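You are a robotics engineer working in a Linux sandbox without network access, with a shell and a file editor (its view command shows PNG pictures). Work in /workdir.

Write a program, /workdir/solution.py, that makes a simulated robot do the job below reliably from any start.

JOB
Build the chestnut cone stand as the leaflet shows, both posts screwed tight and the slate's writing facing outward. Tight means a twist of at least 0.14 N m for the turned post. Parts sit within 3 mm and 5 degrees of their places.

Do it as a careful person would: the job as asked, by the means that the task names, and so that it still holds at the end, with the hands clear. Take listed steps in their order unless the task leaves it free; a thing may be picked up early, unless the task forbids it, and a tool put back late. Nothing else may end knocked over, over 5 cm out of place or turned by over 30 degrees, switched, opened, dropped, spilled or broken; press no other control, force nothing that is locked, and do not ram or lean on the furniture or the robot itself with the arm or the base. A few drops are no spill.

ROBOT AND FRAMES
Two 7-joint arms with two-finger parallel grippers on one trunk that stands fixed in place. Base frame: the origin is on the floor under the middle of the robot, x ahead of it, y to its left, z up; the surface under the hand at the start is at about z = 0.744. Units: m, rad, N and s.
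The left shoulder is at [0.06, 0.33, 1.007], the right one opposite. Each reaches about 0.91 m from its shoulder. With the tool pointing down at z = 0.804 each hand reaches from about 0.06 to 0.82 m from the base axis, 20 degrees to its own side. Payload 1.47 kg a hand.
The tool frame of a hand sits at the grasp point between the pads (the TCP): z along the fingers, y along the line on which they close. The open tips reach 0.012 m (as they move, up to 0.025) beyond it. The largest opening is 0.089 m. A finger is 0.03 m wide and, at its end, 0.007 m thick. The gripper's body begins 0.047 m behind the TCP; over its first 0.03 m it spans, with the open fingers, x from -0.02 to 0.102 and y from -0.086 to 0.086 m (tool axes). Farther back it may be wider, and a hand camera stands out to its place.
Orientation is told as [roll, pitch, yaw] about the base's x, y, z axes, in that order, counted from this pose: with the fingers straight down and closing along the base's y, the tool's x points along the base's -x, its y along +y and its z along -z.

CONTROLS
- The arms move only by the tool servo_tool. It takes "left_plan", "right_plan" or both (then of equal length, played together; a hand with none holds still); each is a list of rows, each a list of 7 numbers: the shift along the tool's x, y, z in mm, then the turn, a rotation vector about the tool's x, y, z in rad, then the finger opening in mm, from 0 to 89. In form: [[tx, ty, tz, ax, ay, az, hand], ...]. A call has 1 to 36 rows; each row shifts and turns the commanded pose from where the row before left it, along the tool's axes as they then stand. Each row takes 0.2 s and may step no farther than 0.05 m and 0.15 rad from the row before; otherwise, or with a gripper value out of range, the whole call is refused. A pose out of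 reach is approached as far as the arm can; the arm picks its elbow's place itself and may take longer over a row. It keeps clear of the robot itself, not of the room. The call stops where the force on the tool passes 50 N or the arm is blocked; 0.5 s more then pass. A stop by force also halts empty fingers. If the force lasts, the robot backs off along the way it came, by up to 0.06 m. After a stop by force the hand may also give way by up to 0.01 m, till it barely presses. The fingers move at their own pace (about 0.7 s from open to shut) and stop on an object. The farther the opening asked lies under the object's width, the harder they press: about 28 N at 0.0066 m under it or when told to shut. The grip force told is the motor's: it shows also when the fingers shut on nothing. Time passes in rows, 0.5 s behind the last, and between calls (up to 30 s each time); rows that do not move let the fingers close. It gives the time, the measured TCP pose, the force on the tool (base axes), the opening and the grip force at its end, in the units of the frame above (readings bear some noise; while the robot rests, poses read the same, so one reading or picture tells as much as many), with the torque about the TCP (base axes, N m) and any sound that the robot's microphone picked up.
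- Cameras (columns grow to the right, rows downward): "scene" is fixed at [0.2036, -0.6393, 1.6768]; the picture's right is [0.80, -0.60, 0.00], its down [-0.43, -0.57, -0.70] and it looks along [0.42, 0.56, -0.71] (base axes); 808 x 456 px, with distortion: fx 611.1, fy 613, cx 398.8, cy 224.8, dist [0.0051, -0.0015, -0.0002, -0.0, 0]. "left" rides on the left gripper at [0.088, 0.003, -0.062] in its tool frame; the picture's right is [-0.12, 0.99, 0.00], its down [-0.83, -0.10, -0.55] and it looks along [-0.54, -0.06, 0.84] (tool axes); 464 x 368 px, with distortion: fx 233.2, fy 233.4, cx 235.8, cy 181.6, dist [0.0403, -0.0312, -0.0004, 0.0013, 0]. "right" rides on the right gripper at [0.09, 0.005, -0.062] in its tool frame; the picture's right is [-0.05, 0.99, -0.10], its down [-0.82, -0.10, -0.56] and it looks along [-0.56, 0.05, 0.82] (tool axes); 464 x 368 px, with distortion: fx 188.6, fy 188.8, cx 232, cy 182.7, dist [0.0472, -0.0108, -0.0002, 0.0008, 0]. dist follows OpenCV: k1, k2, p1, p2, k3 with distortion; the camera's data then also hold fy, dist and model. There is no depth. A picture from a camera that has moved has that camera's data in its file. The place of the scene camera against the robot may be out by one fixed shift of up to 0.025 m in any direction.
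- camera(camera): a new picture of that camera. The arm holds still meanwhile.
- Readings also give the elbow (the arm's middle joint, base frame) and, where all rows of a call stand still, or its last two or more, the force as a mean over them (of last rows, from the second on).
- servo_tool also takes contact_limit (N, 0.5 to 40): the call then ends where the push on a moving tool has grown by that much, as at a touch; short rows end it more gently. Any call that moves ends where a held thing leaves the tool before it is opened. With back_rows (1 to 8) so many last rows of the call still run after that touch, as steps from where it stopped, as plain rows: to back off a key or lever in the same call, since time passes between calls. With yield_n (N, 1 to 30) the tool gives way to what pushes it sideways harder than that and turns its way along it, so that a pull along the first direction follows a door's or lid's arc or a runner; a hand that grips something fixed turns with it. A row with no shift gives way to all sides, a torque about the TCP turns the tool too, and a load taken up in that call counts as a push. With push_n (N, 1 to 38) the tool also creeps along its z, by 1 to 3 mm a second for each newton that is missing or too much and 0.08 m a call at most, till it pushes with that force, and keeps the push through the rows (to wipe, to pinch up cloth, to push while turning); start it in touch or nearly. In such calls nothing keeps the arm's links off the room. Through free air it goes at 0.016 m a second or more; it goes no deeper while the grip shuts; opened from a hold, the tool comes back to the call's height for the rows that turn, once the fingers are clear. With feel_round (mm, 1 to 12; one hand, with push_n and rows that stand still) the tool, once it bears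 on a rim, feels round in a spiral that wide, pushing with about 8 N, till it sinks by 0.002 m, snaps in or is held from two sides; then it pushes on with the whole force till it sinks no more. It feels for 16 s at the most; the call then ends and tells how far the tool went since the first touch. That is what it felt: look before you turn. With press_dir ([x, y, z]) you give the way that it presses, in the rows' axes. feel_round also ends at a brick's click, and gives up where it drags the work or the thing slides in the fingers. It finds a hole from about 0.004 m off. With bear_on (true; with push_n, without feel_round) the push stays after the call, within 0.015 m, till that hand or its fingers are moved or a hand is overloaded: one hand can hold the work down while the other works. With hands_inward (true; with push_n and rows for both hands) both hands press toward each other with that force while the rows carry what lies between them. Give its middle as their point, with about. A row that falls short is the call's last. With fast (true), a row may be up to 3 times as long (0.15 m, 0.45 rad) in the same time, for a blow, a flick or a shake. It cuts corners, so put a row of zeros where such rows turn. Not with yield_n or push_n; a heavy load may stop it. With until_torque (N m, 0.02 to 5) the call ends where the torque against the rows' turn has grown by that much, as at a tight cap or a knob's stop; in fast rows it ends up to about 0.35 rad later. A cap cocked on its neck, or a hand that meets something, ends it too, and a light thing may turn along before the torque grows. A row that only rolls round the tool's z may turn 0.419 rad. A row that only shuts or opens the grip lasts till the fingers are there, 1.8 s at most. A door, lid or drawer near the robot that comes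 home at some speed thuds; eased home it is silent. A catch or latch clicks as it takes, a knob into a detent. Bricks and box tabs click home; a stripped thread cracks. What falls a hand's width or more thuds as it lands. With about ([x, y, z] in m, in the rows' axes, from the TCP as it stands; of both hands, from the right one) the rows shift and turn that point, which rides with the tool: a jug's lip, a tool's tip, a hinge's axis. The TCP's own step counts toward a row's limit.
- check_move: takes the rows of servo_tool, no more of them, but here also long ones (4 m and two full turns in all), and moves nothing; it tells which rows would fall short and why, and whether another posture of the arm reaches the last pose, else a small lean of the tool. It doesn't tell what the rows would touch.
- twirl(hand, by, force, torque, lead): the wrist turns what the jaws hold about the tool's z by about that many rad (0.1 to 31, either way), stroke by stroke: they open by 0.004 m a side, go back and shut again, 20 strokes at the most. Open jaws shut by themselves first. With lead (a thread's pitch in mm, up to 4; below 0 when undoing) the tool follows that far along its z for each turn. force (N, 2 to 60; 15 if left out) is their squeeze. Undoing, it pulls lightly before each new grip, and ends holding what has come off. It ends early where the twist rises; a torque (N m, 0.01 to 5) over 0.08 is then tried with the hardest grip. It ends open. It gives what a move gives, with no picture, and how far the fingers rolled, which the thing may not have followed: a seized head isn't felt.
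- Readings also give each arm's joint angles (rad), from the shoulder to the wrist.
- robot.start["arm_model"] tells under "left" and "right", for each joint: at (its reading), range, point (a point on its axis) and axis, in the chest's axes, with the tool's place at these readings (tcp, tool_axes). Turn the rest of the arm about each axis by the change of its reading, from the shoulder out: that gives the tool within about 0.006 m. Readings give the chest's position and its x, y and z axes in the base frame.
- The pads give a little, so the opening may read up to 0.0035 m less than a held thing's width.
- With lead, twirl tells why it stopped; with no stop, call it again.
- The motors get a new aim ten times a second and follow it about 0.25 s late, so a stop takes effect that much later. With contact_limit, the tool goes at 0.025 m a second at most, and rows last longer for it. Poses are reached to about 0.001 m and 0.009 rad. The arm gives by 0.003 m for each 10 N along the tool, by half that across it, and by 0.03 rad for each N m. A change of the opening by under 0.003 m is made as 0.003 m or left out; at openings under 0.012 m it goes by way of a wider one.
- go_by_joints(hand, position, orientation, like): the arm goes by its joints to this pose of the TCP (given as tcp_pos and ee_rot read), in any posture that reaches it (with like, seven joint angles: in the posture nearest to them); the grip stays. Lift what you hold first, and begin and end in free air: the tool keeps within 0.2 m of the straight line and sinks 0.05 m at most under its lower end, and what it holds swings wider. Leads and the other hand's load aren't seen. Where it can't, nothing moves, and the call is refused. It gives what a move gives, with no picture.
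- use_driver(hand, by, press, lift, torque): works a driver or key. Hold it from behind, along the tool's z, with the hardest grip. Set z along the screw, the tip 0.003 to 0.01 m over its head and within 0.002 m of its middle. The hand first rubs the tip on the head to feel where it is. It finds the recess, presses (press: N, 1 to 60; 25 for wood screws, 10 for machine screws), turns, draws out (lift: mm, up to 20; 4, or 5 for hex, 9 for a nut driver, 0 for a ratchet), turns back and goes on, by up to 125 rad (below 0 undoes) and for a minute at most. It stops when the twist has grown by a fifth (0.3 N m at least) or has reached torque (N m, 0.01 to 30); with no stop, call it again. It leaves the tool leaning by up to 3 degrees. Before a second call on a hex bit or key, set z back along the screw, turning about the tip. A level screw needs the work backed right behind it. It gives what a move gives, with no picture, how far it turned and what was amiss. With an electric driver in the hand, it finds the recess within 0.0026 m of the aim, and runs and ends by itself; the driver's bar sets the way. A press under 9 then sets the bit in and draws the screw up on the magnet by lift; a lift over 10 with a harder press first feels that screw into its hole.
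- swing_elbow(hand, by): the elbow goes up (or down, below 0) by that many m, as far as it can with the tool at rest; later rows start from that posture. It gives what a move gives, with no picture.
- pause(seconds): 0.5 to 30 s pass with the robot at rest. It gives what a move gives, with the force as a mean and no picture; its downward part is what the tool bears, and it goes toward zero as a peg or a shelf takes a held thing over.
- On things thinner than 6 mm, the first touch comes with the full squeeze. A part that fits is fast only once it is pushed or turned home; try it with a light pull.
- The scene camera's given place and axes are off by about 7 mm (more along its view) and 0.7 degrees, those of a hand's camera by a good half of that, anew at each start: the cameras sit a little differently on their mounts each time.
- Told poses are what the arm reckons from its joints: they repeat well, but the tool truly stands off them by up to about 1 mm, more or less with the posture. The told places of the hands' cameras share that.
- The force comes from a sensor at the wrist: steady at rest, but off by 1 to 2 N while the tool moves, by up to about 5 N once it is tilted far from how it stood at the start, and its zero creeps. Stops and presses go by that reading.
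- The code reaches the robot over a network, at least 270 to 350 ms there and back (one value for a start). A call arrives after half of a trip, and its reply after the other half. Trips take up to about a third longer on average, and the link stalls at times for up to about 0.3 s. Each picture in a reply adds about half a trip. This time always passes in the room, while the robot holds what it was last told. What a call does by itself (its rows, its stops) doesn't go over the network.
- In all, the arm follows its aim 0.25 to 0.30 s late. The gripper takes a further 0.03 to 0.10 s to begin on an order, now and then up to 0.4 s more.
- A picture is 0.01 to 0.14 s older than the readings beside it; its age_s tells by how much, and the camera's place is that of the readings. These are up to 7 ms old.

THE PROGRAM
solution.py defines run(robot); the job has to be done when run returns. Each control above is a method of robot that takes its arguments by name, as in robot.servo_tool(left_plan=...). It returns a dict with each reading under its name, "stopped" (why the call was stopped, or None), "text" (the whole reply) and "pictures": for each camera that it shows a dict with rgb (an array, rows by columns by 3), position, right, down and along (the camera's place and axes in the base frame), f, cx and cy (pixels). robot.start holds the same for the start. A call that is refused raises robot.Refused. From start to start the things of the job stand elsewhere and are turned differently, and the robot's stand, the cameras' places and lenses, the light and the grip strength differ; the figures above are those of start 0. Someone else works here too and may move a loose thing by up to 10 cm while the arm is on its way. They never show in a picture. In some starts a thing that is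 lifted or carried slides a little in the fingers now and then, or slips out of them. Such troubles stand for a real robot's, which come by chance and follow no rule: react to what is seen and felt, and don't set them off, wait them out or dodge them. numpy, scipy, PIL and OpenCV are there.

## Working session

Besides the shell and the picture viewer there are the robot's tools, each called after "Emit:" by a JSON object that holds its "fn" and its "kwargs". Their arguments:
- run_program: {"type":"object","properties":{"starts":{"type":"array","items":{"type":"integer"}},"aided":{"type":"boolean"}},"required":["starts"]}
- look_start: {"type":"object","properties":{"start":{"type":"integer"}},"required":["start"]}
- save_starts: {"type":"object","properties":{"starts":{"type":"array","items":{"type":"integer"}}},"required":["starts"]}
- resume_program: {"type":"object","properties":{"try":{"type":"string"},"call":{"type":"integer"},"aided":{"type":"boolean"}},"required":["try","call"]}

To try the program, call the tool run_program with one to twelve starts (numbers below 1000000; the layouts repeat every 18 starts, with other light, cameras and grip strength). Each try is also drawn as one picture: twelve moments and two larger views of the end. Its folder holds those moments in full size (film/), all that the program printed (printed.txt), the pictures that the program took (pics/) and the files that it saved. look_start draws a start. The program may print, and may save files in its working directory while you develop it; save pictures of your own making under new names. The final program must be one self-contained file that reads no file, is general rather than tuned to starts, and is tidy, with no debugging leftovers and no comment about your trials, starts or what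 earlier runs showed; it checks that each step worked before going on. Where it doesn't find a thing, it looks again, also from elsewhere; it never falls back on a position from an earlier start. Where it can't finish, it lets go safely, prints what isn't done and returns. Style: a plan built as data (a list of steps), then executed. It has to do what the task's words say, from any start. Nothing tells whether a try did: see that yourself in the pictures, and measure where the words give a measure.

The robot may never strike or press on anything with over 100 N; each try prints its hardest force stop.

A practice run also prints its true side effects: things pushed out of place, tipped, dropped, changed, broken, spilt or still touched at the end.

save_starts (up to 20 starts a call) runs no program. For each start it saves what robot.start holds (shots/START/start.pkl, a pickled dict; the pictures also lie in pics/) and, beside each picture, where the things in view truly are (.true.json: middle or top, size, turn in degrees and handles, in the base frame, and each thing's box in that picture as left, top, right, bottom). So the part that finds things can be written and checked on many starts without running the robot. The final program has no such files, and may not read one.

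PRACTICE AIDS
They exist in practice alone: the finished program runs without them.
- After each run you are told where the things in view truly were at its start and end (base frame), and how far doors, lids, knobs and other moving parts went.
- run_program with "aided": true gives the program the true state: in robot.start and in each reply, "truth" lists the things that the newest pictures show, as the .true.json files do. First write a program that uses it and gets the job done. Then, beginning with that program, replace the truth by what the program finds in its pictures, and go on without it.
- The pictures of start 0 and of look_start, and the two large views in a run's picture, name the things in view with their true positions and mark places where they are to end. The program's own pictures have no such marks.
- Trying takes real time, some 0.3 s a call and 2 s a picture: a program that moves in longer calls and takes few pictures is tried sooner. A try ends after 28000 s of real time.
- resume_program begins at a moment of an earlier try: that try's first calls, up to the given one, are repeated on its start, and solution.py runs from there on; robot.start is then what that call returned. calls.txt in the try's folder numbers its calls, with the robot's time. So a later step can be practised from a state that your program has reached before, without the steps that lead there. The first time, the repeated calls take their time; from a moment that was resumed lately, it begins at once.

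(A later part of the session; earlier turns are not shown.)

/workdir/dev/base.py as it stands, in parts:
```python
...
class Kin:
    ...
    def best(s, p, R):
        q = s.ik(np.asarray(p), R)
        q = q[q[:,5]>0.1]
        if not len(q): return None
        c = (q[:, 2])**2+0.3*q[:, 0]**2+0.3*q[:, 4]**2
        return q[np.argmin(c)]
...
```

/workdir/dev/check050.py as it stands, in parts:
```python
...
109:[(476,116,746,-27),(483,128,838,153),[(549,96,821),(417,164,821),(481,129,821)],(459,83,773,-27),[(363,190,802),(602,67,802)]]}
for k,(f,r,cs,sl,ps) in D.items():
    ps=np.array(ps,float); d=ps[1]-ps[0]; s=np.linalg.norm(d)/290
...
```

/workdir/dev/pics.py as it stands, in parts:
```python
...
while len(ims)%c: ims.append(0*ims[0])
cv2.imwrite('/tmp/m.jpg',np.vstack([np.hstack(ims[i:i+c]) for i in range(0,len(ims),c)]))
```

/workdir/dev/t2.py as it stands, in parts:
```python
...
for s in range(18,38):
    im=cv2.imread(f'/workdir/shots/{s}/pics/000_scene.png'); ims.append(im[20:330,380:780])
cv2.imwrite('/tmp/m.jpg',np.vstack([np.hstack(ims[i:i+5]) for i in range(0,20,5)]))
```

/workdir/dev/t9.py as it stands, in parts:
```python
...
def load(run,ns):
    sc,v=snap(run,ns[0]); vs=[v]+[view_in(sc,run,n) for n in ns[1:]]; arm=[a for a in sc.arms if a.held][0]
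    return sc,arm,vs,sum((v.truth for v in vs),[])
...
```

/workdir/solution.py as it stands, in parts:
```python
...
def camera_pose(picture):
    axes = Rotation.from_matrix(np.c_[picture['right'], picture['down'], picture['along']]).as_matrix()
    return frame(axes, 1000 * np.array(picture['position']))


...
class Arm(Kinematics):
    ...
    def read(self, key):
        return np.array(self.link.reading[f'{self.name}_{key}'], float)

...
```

Emit:
{"fn": "run_program", "kwargs": {"starts": [110,111,112,113,114,115,116,117,118,119,120,121]}}

```text
start 110: the program ran to its end; ended at 1116 s after 393 calls; force stops 0; side effects: none; picture: runs/052_start110/film.png
truly, at the start (base frame, m): marble foot middle [0.594, 0.085, 0.75], turned -10.0 degrees; holed rail middle [0.88, -0.106, 0.739], turned 78.0 degrees; paper cone middle [0.724, 0.271, 0.749], turned 83.0 degrees; paper cone middle [0.71, 0.371, 0.749], turned 73.0 degrees; paper cone middle [0.686, 0.433, 0.749], turned 87.0 degrees; price slate middle [0.747, -0.347, 0.771], turned 114.0 degrees; turned post middle [0.502, -0.284, 0.746], turned -5.0 degrees; turned post middle [0.717, -0.093, 0.746], turned -44.0 degrees; slate holder middle [0.747, -0.347, 0.741], turned -66.0 degrees
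truly, at the end (base frame, m): marble foot middle [0.553, 0.094, 0.75], turned -10.0 degrees; holed rail middle [0.555, 0.109, 0.855], turned 170.0 degrees; paper cone middle [0.638, 0.095, 0.835], turned -9.0 degrees; paper cone middle [0.472, 0.124, 0.835], turned -9.0 degrees; paper cone middle [0.554, 0.109, 0.835], turned -40.0 degrees; price slate middle [0.546, 0.053, 0.78], turned -10.0 degrees; turned post middle [0.405, 0.134, 0.813], turned 29.0 degrees; turned post middle [0.705, 0.084, 0.813], turned 95.0 degrees
set in the second cone: the cone is not where it was
stand the slate in the slot, its writing outward: the slate slipped out of the fingers
The stand is built.

start 111: the program ran to its end; ended at 913 s after 313 calls; force stops 0; side effects: none; picture: runs/052_start111/film.png
truly, at the start (base frame, m): marble foot middle [0.546, -0.049, 0.75], turned -138.0 degrees; holed rail middle [0.797, -0.119, 0.741], turned 87.0 degrees; paper cone middle [0.684, 0.2, 0.749], turned 108.0 degrees; paper cone middle [0.701, -0.367, 0.749], turned 153.0 degrees; paper cone middle [0.697, 0.3, 0.749], turned -82.0 degrees; price slate middle [0.713, 0.396, 0.769], turned -175.0 degrees; turned post middle [0.546, -0.5, 0.747], turned 97.0 degrees; turned post middle [0.559, -0.292, 0.747], turned 133.0 degrees
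truly, at the end (base frame, m): marble foot middle [0.545, -0.048, 0.75], turned -138.0 degrees; holed rail middle [0.555, -0.059, 0.843], turned 42.0 degrees; paper cone middle [0.499, -0.108, 0.826], turned 87.0 degrees; paper cone middle [0.61, -0.009, 0.826], turned -153.0 degrees; paper cone middle [0.554, -0.059, 0.826], turned 87.0 degrees; price slate middle [0.52, -0.021, 0.777], turned -138.0 degrees; turned post middle [0.454, -0.15, 0.807], turned -21.0 degrees; turned post middle [0.655, 0.032, 0.807], turned -116.0 degrees
The stand is built.

start 112: the program ran to its end; ended at 972 s after 340 calls; force stops 0; side effects: none; picture: runs/052_start112/film.png
truly, at the start (base frame, m): marble foot middle [0.594, 0.032, 0.747], turned 163.0 degrees; holed rail middle [0.824, -0.154, 0.737], turned 71.0 degrees; paper cone middle [0.686, -0.468, 0.746], turned -17.0 degrees; paper cone middle [0.715, 0.228, 0.746], turned 87.0 degrees; paper cone middle [0.715, 0.293, 0.746], turned 93.0 degrees; price slate middle [0.716, 0.142, 0.766], turned 166.0 degrees; turned post middle [0.615, -0.178, 0.743], turned 131.0 degrees; turned post middle [0.702, -0.118, 0.743], turned 9.0 degrees
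truly, at the end (base frame, m): marble foot middle [0.542, 0.048, 0.747], turned 163.0 degrees; holed rail middle [0.537, 0.034, 0.842], turned -17.0 degrees; paper cone middle [0.61, 0.012, 0.824], turned -152.0 degrees; paper cone middle [0.465, 0.055, 0.824], turned -17.0 degrees; paper cone middle [0.537, 0.033, 0.824], turned -17.0 degrees; price slate middle [0.553, 0.084, 0.774], turned 163.0 degrees; turned post middle [0.406, 0.075, 0.804], turned 160.0 degrees; turned post middle [0.669, -0.006, 0.804], turned 130.0 degrees
The stand is built.

start 113: the program ran to its end; ended at 1249 s after 478 calls; force stops 0; side effects: none; picture: runs/052_start113/film.png
truly, at the start (base frame, m): marble foot middle [0.617, 0.105, 0.76], turned -63.0 degrees; holed rail middle [0.836, 0.041, 0.751], turned 83.0 degrees; paper cone middle [0.679, 0.32, 0.76], turned 78.0 degrees; paper cone middle [0.686, 0.521, 0.76], turned 83.0 degrees; paper cone middle [0.765, -0.289, 0.76], turned 11.0 degrees; price slate middle [0.69, 0.39, 0.779], turned -176.0 degrees; turned post middle [0.597, -0.248, 0.757], turned -87.0 degrees; turned post middle [0.864, -0.181, 0.757], turned 51.0 degrees
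truly, at the end (base frame, m): marble foot middle [0.605, 0.1, 0.76], turned -63.0 degrees; holed rail middle [0.618, 0.107, 0.856], turned 117.0 degrees; paper cone middle [0.653, 0.039, 0.838], turned -18.0 degrees; paper cone middle [0.617, 0.108, 0.838], turned -18.0 degrees; paper cone middle [0.583, 0.175, 0.838], turned 73.0 degrees; price slate middle [0.571, 0.082, 0.788], turned -63.0 degrees; turned post middle [0.555, 0.23, 0.818], turned 16.0 degrees; turned post middle [0.68, -0.017, 0.818], turned 109.0 degrees
stand the slate in the slot, its writing outward: the slate does not go down into its place
The stand is built.

start 114: the program ran to its end; ended at 987 s after 320 calls; force stops 0; side effects: none; picture: runs/052_start114/film.png
truly, at the start (base frame, m): marble foot middle [0.595, -0.037, 0.76], turned 52.0 degrees; holed rail middle [0.751, -0.117, 0.75], turned 76.0 degrees; paper cone middle [0.729, 0.195, 0.759], turned 94.0 degrees; paper cone middle [0.699, 0.279, 0.759], turned 88.0 degrees; paper cone middle [0.721, 0.373, 0.759], turned 95.0 degrees; price slate middle [0.809, -0.38, 0.78], turned 113.0 degrees; turned post middle [0.683, -0.367, 0.756], turned 179.0 degrees; turned post middle [0.546, -0.356, 0.756], turned -64.0 degrees
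truly, at the end (base frame, m): marble foot middle [0.595, -0.037, 0.76], turned 52.0 degrees; holed rail middle [0.584, -0.028, 0.859], turned 52.0 degrees; paper cone middle [0.534, -0.09, 0.84], turned 82.0 degrees; paper cone middle [0.634, 0.035, 0.84], turned 65.0 degrees; paper cone middle [0.583, -0.029, 0.84], turned 96.0 degrees; price slate middle [0.626, -0.061, 0.788], turned 52.0 degrees; turned post middle [0.672, 0.086, 0.82], turned 82.0 degrees; turned post middle [0.494, -0.142, 0.82], turned -66.0 degrees
set in the first cone: the cone is not where it was
The stand is built.

start 115: the program ran to its end; ended at 1063 s after 397 calls; force stops 0; side effects: none; picture: runs/052_start115/film.png
truly, at the start (base frame, m): marble foot middle [0.685, -0.004, 0.76], turned -78.0 degrees; holed rail middle [0.856, 0.087, 0.75], turned -91.0 degrees; paper cone middle [0.676, 0.288, 0.76], turned 101.0 degrees; paper cone middle [0.67, 0.38, 0.76], turned 95.0 degrees; paper cone middle [0.672, 0.493, 0.76], turned 82.0 degrees; price slate middle [0.856, -0.177, 0.78], turned 96.0 degrees; turned post middle [0.612, -0.222, 0.757], turned -170.0 degrees; turned post middle [0.566, -0.349, 0.757], turned -71.0 degrees
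truly, at the end (base frame, m): marble foot middle [0.684, -0.005, 0.76], turned -78.0 degrees; holed rail middle [0.699, -0.001, 0.86], turned -77.0 degrees; paper cone middle [0.682, 0.077, 0.841], turned 102.0 degrees; paper cone middle [0.7, -0.001, 0.841], turned 117.0 degrees; paper cone middle [0.717, -0.079, 0.841], turned 117.0 degrees; price slate middle [0.646, -0.013, 0.789], turned -78.0 degrees; turned post middle [0.73, -0.142, 0.821], turned 176.0 degrees; turned post middle [0.668, 0.139, 0.821], turned -105.0 degrees
lay the rail on the posts: the fingers met something on their way to the rail
set in the first cone: the cone slipped out of the fingers
The stand is built.

start 116: the program ran to its end; ended at 905 s after 335 calls; force stops 0; side effects: none; picture: runs/052_start116/film.png
truly, at the start (base frame, m): marble foot middle [0.496, -0.111, 0.755], turned -170.0 degrees; holed rail middle [0.731, -0.021, 0.745], turned 90.0 degrees; paper cone middle [0.708, 0.38, 0.754], turned -87.0 degrees; paper cone middle [0.688, 0.302, 0.754], turned 72.0 degrees; paper cone middle [0.654, -0.32, 0.754], turned 5.0 degrees; price slate middle [0.712, 0.223, 0.775], turned -25.0 degrees; turned post middle [0.483, -0.441, 0.751], turned 82.0 degrees; turned post middle [0.484, -0.316, 0.751], turned -179.0 degrees; slate holder middle [0.712, 0.223, 0.747], turned 155.0 degrees
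truly, at the end (base frame, m): marble foot middle [0.496, -0.112, 0.755], turned -171.0 degrees; holed rail middle [0.499, -0.127, 0.855], turned -171.0 degrees; paper cone middle [0.498, -0.127, 0.835], turned 9.0 degrees; paper cone middle [0.419, -0.14, 0.835], turned 25.0 degrees; paper cone middle [0.579, -0.113, 0.835], turned 25.0 degrees; price slate middle [0.49, -0.072, 0.784], turned -171.0 degrees; turned post middle [0.356, -0.15, 0.815], turned 164.0 degrees; turned post middle [0.641, -0.103, 0.815], turned -76.0 degrees
screw in the first post: the post slipped out of the fingers
screw in the second post: the post slipped out of the fingers
The stand is built.

start 117: the program ran to its end; ended at 952 s after 318 calls; force stops 0; side effects: none; picture: runs/052_start117/film.png
truly, at the start (base frame, m): marble foot middle [0.534, -0.006, 0.763], turned 168.0 degrees; holed rail middle [0.834, -0.059, 0.752], turned -73.0 degrees; paper cone middle [0.663, 0.242, 0.762], turned 81.0 degrees; paper cone middle [0.81, -0.351, 0.762], turned 155.0 degrees; paper cone middle [0.682, 0.402, 0.762], turned 99.0 degrees; price slate middle [0.688, 0.328, 0.783], turned -7.0 degrees; turned post middle [0.691, -0.392, 0.759], turned -166.0 degrees; turned post middle [0.657, -0.259, 0.759], turned -73.0 degrees
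truly, at the end (base frame, m): marble foot middle [0.533, -0.005, 0.763], turned 168.0 degrees; holed rail middle [0.53, -0.02, 0.865], turned 168.0 degrees; paper cone middle [0.61, -0.038, 0.845], turned -27.0 degrees; paper cone middle [0.451, -0.002, 0.845], turned 49.0 degrees; paper cone middle [0.53, -0.021, 0.845], turned -11.0 degrees; price slate middle [0.542, 0.034, 0.792], turned 168.0 degrees; turned post middle [0.675, -0.05, 0.824], turned 39.0 degrees; turned post middle [0.385, 0.011, 0.824], turned -111.0 degrees
The stand is built.

start 118: the program ran to its end; ended at 1028 s after 353 calls; force stops 0; side effects: none; picture: runs/052_start118/film.png
truly, at the start (base frame, m): marble foot middle [0.573, -0.018, 0.754], turned -10.0 degrees; holed rail middle [0.865, -0.074, 0.743], turned -92.0 degrees; paper cone middle [0.725, 0.17, 0.753], turned 87.0 degrees; paper cone middle [0.715, 0.264, 0.753], turned 89.0 degrees; paper cone middle [0.717, 0.337, 0.753], turned 110.0 degrees; price slate middle [0.83, -0.44, 0.775], turned 101.0 degrees; turned post middle [0.555, -0.26, 0.75], turned -41.0 degrees; turned post middle [0.673, -0.251, 0.75], turned -179.0 degrees; slate holder middle [0.83, -0.44, 0.745], turned -79.0 degrees
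truly, at the end (base frame, m): marble foot middle [0.524, -0.011, 0.754], turned -11.0 degrees; holed rail middle [0.527, 0.005, 0.862], turned -11.0 degrees; paper cone middle [0.441, 0.022, 0.841], turned -88.0 degrees; paper cone middle [0.612, -0.013, 0.841], turned -26.0 degrees; paper cone middle [0.527, 0.005, 0.841], turned -11.0 degrees; price slate middle [0.516, -0.053, 0.785], turned -11.0 degrees; turned post middle [0.373, 0.035, 0.819], turned 71.0 degrees; turned post middle [0.68, -0.024, 0.819], turned -50.0 degrees
set in the third cone: the cone is not where it was
The stand is built.

start 119: the program ran to its end; ended at 1116 s after 411 calls; force stops 0; side effects: none; picture: runs/052_start119/film.png
truly, at the start (base frame, m): marble foot middle [0.704, -0.045, 0.75], turned -93.0 degrees; holed rail middle [0.818, -0.08, 0.74], turned -95.0 degrees; paper cone middle [0.705, 0.219, 0.75], turned 78.0 degrees; paper cone middle [0.711, 0.307, 0.75], turned 87.0 degrees; paper cone middle [0.713, -0.395, 0.75], turned -172.0 degrees; price slate middle [0.734, 0.379, 0.771], turned 3.0 degrees; turned post middle [0.523, -0.128, 0.747], turned 133.0 degrees; turned post middle [0.608, 0.046, 0.747], turned 79.0 degrees
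truly, at the end (base frame, m): marble foot middle [0.699, -0.017, 0.75], turned -94.0 degrees; holed rail middle [0.714, -0.018, 0.855], turned -94.0 degrees; paper cone middle [0.707, -0.101, 0.835], turned -110.0 degrees; paper cone middle [0.72, 0.066, 0.835], turned -4.0 degrees; paper cone middle [0.714, -0.019, 0.835], turned 72.0 degrees; price slate middle [0.657, -0.014, 0.781], turned -94.0 degrees; turned post middle [0.705, -0.169, 0.814], turned -108.0 degrees; turned post middle [0.724, 0.133, 0.814], turned 10.0 degrees
screw in the first post: the post is not where it was
set in the second cone: the cone is not where it was
The stand is built.

start 120: the program ran to its end; ended at 1041 s after 378 calls; force stops 0; side effects: none; picture: runs/052_start120/film.png
truly, at the start (base frame, m): marble foot middle [0.566, -0.109, 0.758], turned 149.0 degrees; holed rail middle [0.819, -0.147, 0.747], turned 84.0 degrees; paper cone middle [0.669, 0.082, 0.757], turned 90.0 degrees; paper cone middle [0.69, 0.198, 0.757], turned 101.0 degrees; paper cone middle [0.691, 0.288, 0.757], turned 105.0 degrees; price slate middle [0.698, -0.511, 0.779], turned 104.0 degrees; turned post middle [0.584, -0.389, 0.754], turned -4.0 degrees; turned post middle [0.464, -0.521, 0.754], turned 28.0 degrees
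truly, at the end (base frame, m): marble foot middle [0.566, -0.109, 0.758], turned 149.0 degrees; holed rail middle [0.559, -0.123, 0.863], turned 149.0 degrees; paper cone middle [0.487, -0.079, 0.843], turned -31.0 degrees; paper cone middle [0.559, -0.124, 0.843], turned -30.0 degrees; paper cone middle [0.631, -0.164, 0.843], turned -15.0 degrees; price slate middle [0.587, -0.073, 0.788], turned 149.0 degrees; turned post middle [0.689, -0.201, 0.822], turned 46.0 degrees; turned post middle [0.427, -0.045, 0.822], turned 135.0 degrees
screw in the first post: the post slipped out of the fingers
screw in the second post: the post slipped out of the fingers
screw in the second post: the post slipped out of the fingers
The stand is built.

start 121: the program ran to its end; ended at 995 s after 331 calls; force stops 0; side effects: none; picture: runs/052_start121/film.png
truly, at the start (base frame, m): marble foot middle [0.643, 0.058, 0.759], turned 37.0 degrees; holed rail middle [0.847, 0.164, 0.75], turned 91.0 degrees; paper cone middle [0.702, 0.271, 0.758], turned 103.0 degrees; paper cone middle [0.697, 0.35, 0.758], turned 96.0 degrees; paper cone middle [0.687, 0.445, 0.758], turned 102.0 degrees; price slate middle [0.831, -0.299, 0.778], turned 101.0 degrees; turned post middle [0.653, -0.228, 0.756], turned -162.0 degrees; turned post middle [0.759, -0.306, 0.756], turned 91.0 degrees
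truly, at the end (base frame, m): marble foot middle [0.63, 0.072, 0.759], turned 37.0 degrees; holed rail middle [0.622, 0.082, 0.852], turned 37.0 degrees; paper cone middle [0.623, 0.083, 0.835], turned 82.0 degrees; paper cone middle [0.563, 0.037, 0.835], turned 97.0 degrees; paper cone middle [0.682, 0.127, 0.835], turned -8.0 degrees; price slate middle [0.653, 0.042, 0.786], turned 37.0 degrees; turned post middle [0.514, 0.001, 0.816], turned -24.0 degrees; turned post middle [0.73, 0.164, 0.816], turned 7.0 degrees
The stand is built.
```

```bash
cd /workdir && cmp solution.py runs/052_start121/solution.py && echo "solution.py is the one tried" && python3 - <<'EOF'
src=open('/workdir/dev/check050.py').read()
import numpy as np
D={110:[(553,94,750,-10),(555,109,855,170),[(638,95,835),(472,124,835),(554,109,835)],(546,53,780,-10),[(405,134,813),(705,84,813)]],
111:[(545,-48,750,-138),(555,-59,843,42),[(499,-108,826),(610,-9,826),(554,-59,826)],(520,-21,777,-138),[(454,-150,807),(655,32,807)]],
112:[(542,48,747,163),(537,34,842,-17),[(610,12,824),(465,55,824),(537,33,824)],(553,84,774,163),[(406,75,804),(669,-6,804)]],
113:[(605,100,760,-63),(618,107,856,117),[(653,39,838),(617,108,838),(583,175,838)],(571,82,788,-63),[(555,230,818),(680,-17,818)]],
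114:[(595,-37,760,52),(584,-28,859,52),[(534,-90,840),(634,35,840),(583,-29,840)],(626,-61,788,52),[(672,86,820),(494,-142,820)]],
115:[(684,-5,760,-78),(699,-1,860,-77),[(682,77,841),(700,-1,841),(717,-79,841)],(646,-13,789,-78),[(730,-142,821),(668,139,821)]],
116:[(496,-112,755,-171),(499,-127,855,-171),[(498,-127,835),(419,-140,835),(579,-113,835)],(490,-72,784,-171),[(356,-150,815),(641,-103,815)]],
117:[(533,-5,763,168),(530,-20,865,168),[(610,-38,845),(451,-2,845),(530,-21,845)],(542,34,792,168),[(675,-50,824),(385,11,824)]],
118:[(524,-11,754,-11),(527,5,862,-11),[(441,22,841),(612,-13,841),(527,5,841)],(516,-53,785,-11),[(373,35,819),(680,-24,819)]],
119:[(699,-17,750,-94),(714,-18,855,-94),[(707,-101,835),(720,66,835),(714,-19,835)],(657,-14,781,-94),[(705,-169,814),(724,133,814)]],
120:[(566,-109,758,149),(559,-123,863,149),[(487,-79,843),(559,-124,843),(631,-164,843)],(587,-73,788,149),[(689,-201,822),(427,-45,822)]],
121:[(630,72,759,37),(622,82,852,37),[(623,83,835),(563,37,835),(682,127,835)],(653,42,786,37),[(514,1,816),(730,164,816)]]}
exec(src[src.index('for k,(f'):])
# for each try, the late picture that faces the outer side of the slate best
import glob,json,cv2
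tiles=[]
for k,(f,r,cs,sl,ps) in D.items():
    c=np.array(sl[:3])/1000; out=np.array([sl[0]-r[0],sl[1]-r[1],0.]); out/=np.linalg.norm(out); best=None
    for j in sorted(glob.glob(f'/workdir/runs/052_start{k}/pics/*.json'))[-5:]:
        d=json.load(open(j)); v=np.array(d['position'])-c; q=v@out/np.linalg.norm(v)
        if best is None or q>best[0]: best=(q,j,d)
    _,j,d=best; R=np.array([d['right'],d['down'],d['along']])
    pr=lambda p:(lambda l:l[:2]/l[2]*d['f']+[d['cx'],d['cy']])(R@(p-d['position']))
    p0,p1=pr(c),pr(c+[0,0,.02]); u=p1-p0; ang=np.degrees(np.arctan2(u[0],-u[1]))
    M=cv2.getRotationMatrix2D(tuple(p0),ang,1.3); M[:,2]+=np.array([170,170])-p0
    im=cv2.warpAffine(cv2.imread(j[:-4]+'png'),M,(340,250)); cv2.putText(im,str(k),(5,20),0,.7,(0,255,255),2); tiles.append(im)
cv2.imwrite('/tmp/m.jpg',np.vstack([np.hstack(tiles[i:i+4]) for i in (0,4,8)]))
EOF
grep -h "twirl" runs/051_start*/log.txt runs/049_start*/log.txt | sed 's/.*T\[[^]]*\]//' | cut -c1-230 | head -6
```

```text
solution.py is the one tried
110 s 1.049 posts 0.8 rail 1.4 cones 2.0 slate 0.6 slate yaw 0 rail yaw 0
111 s 0.935 posts 1.1 rail 0.9 cones 1.5 slate 0.7 slate yaw 0 rail yaw 0
112 s 0.949 posts 0.3 rail 1.4 cones 2.1 slate 0.6 slate yaw 0 rail yaw 0
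113 s 0.955 posts 0.8 rail 1.6 cones 2.4 slate 0.8 slate yaw 0 rail yaw 0
114 s 0.997 posts 0.3 rail 0.9 cones 1.7 slate 1.2 slate yaw 0 rail yaw 0
115 s 0.992 posts 1.6 rail 2.0 cones 2.3 slate 1.0 slate yaw 0 rail yaw 1
116 s 0.996 posts 0.3 rail 1.5 cones 2.1 slate 0.8 slate yaw 0 rail yaw 0
117 s 1.022 posts 0.6 rail 0.8 cones 1.7 slate 1.3 slate yaw 0 rail yaw 0
118 s 1.078 posts 0.9 rail 1.3 cones 1.8 slate 0.5 slate yaw 0 rail yaw 0
119 s 1.043 posts 1.4 rail 1.8 cones 2.8 slate 0.9 slate yaw 0 rail yaw 0
120 s 1.051 posts 1.0 rail 1.5 cones 2.0 slate 0.7 slate yaw 0 rail yaw 0
121 s 0.933 posts 1.3 rail 1.4 cones 2.1 slate 0.6 slate yaw 0 rail yaw 0
  fingers rolled: 18.326
 the twist at the wrist rose to the torque asked for fingers rolled: 4.485
  fingers rolled: 19.373
 the twist at the wrist rose to the torque asked for fingers rolled: 3.194
  fingers rolled: 17.104
 the twist at the wrist rose to the torque asked for fingers rolled: 13.928
```

View /tmp/m.jpg

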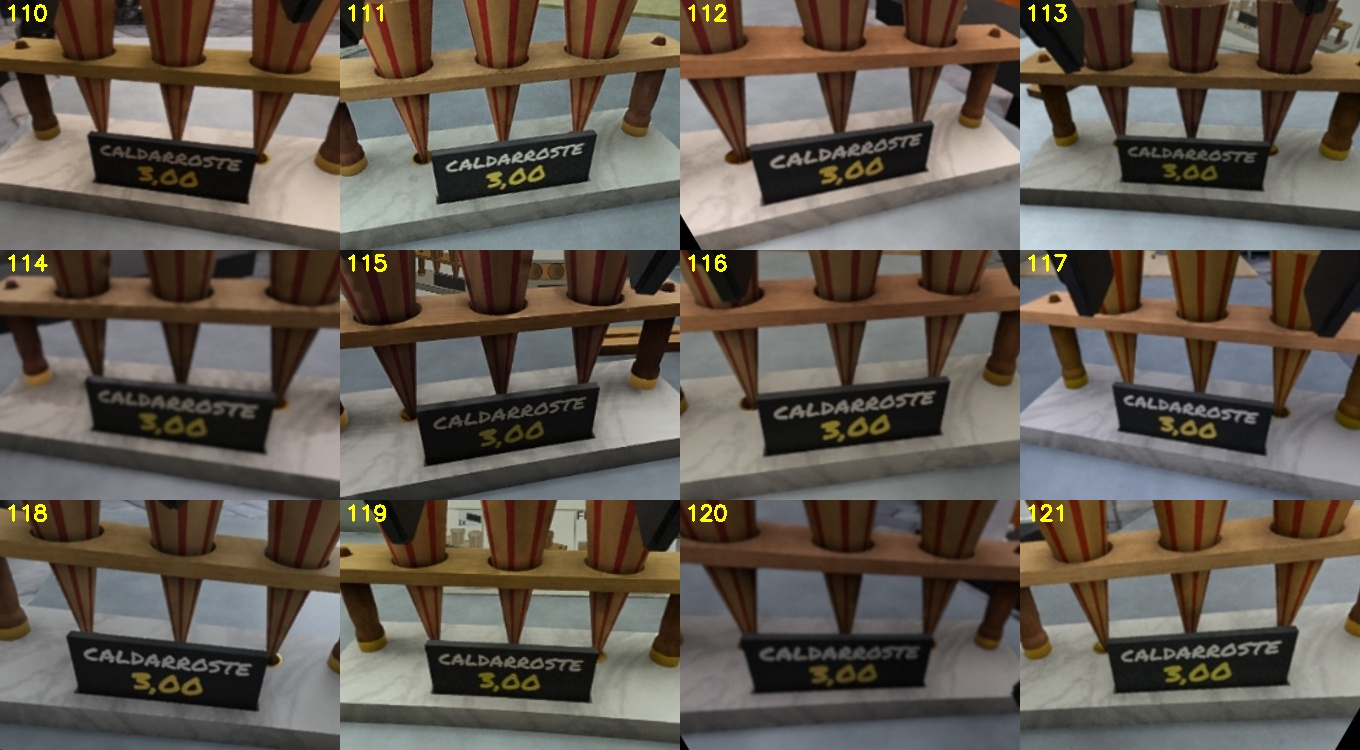

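```bash
cd /workdir && python3 - <<'EOF'
import cv2,numpy as np,glob,json
cv2.setNumThreads(2)
ref=cv2.imread('runs/050_start101/pics/000_scene.png'); k=ref.shape[1]/640
quad=np.float32([[189,717-619],[302,649-619],[341,731-619],[229,811-619]])*k
W,H=330,240; box=np.float32([[0,0],[W,0],[W,H],[0,H]])
R=cv2.warpPerspective(ref,cv2.getPerspectiveTransform(quad,box),(W,H),flags=cv2.INTER_CUBIC)
sift=cv2.SIFT_create(); k0,d0=sift.detectAndCompute(R,None); tiles=[]
for s in range(102,122):
    run=glob.glob(f'runs/05[02]_start{s}')[0]; best=(0,np.zeros((H,W,3),np.uint8))
    for p in [run+'/pics/000_scene.png']+sorted(glob.glob(run+'/film/*'))[-4:]:
        im=cv2.imread(p)
        if im is None: continue
        im=cv2.resize(im,None,fx=2,fy=2,interpolation=cv2.INTER_CUBIC); k1,d1=sift.detectAndCompute(im,None)
        m=[a for a,b in cv2.BFMatcher().knnMatch(d0,d1,k=2) if a.distance<.85*b.distance]
        if len(m)<8: continue
        M,ok=cv2.findHomography(np.float32([k1[a.trainIdx].pt for a in m]),np.float32([k0[a.queryIdx].pt for a in m]),cv2.RANSAC,4)
        if M is not None and ok.sum()>best[0]: best=(ok.sum(),cv2.warpPerspective(im,M,(W,H)))
    t=best[1]; cv2.putText(t,str(s),(270,232),0,.7,(0,0,255),2); tiles.append(t)
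cv2.imwrite('/tmp/m.jpg',np.vstack([np.hstack(tiles[i:i+5]) for i in range(0,20,5)]))
EOF
```

```text
(no output)
```

View /tmp/m.jpg

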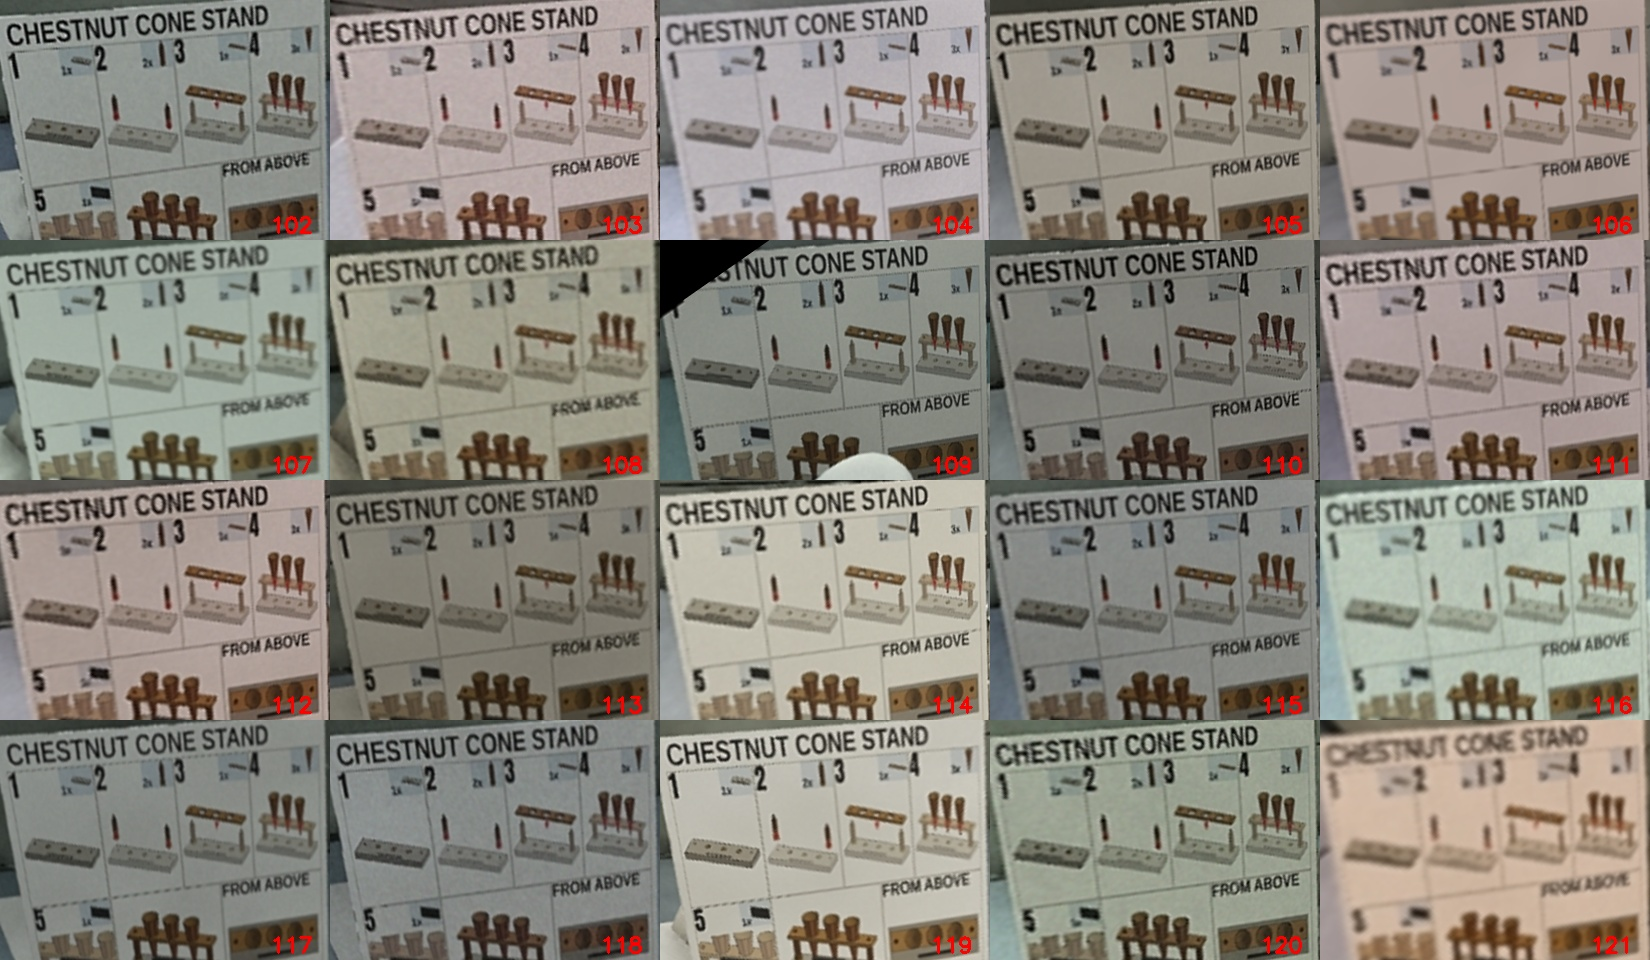

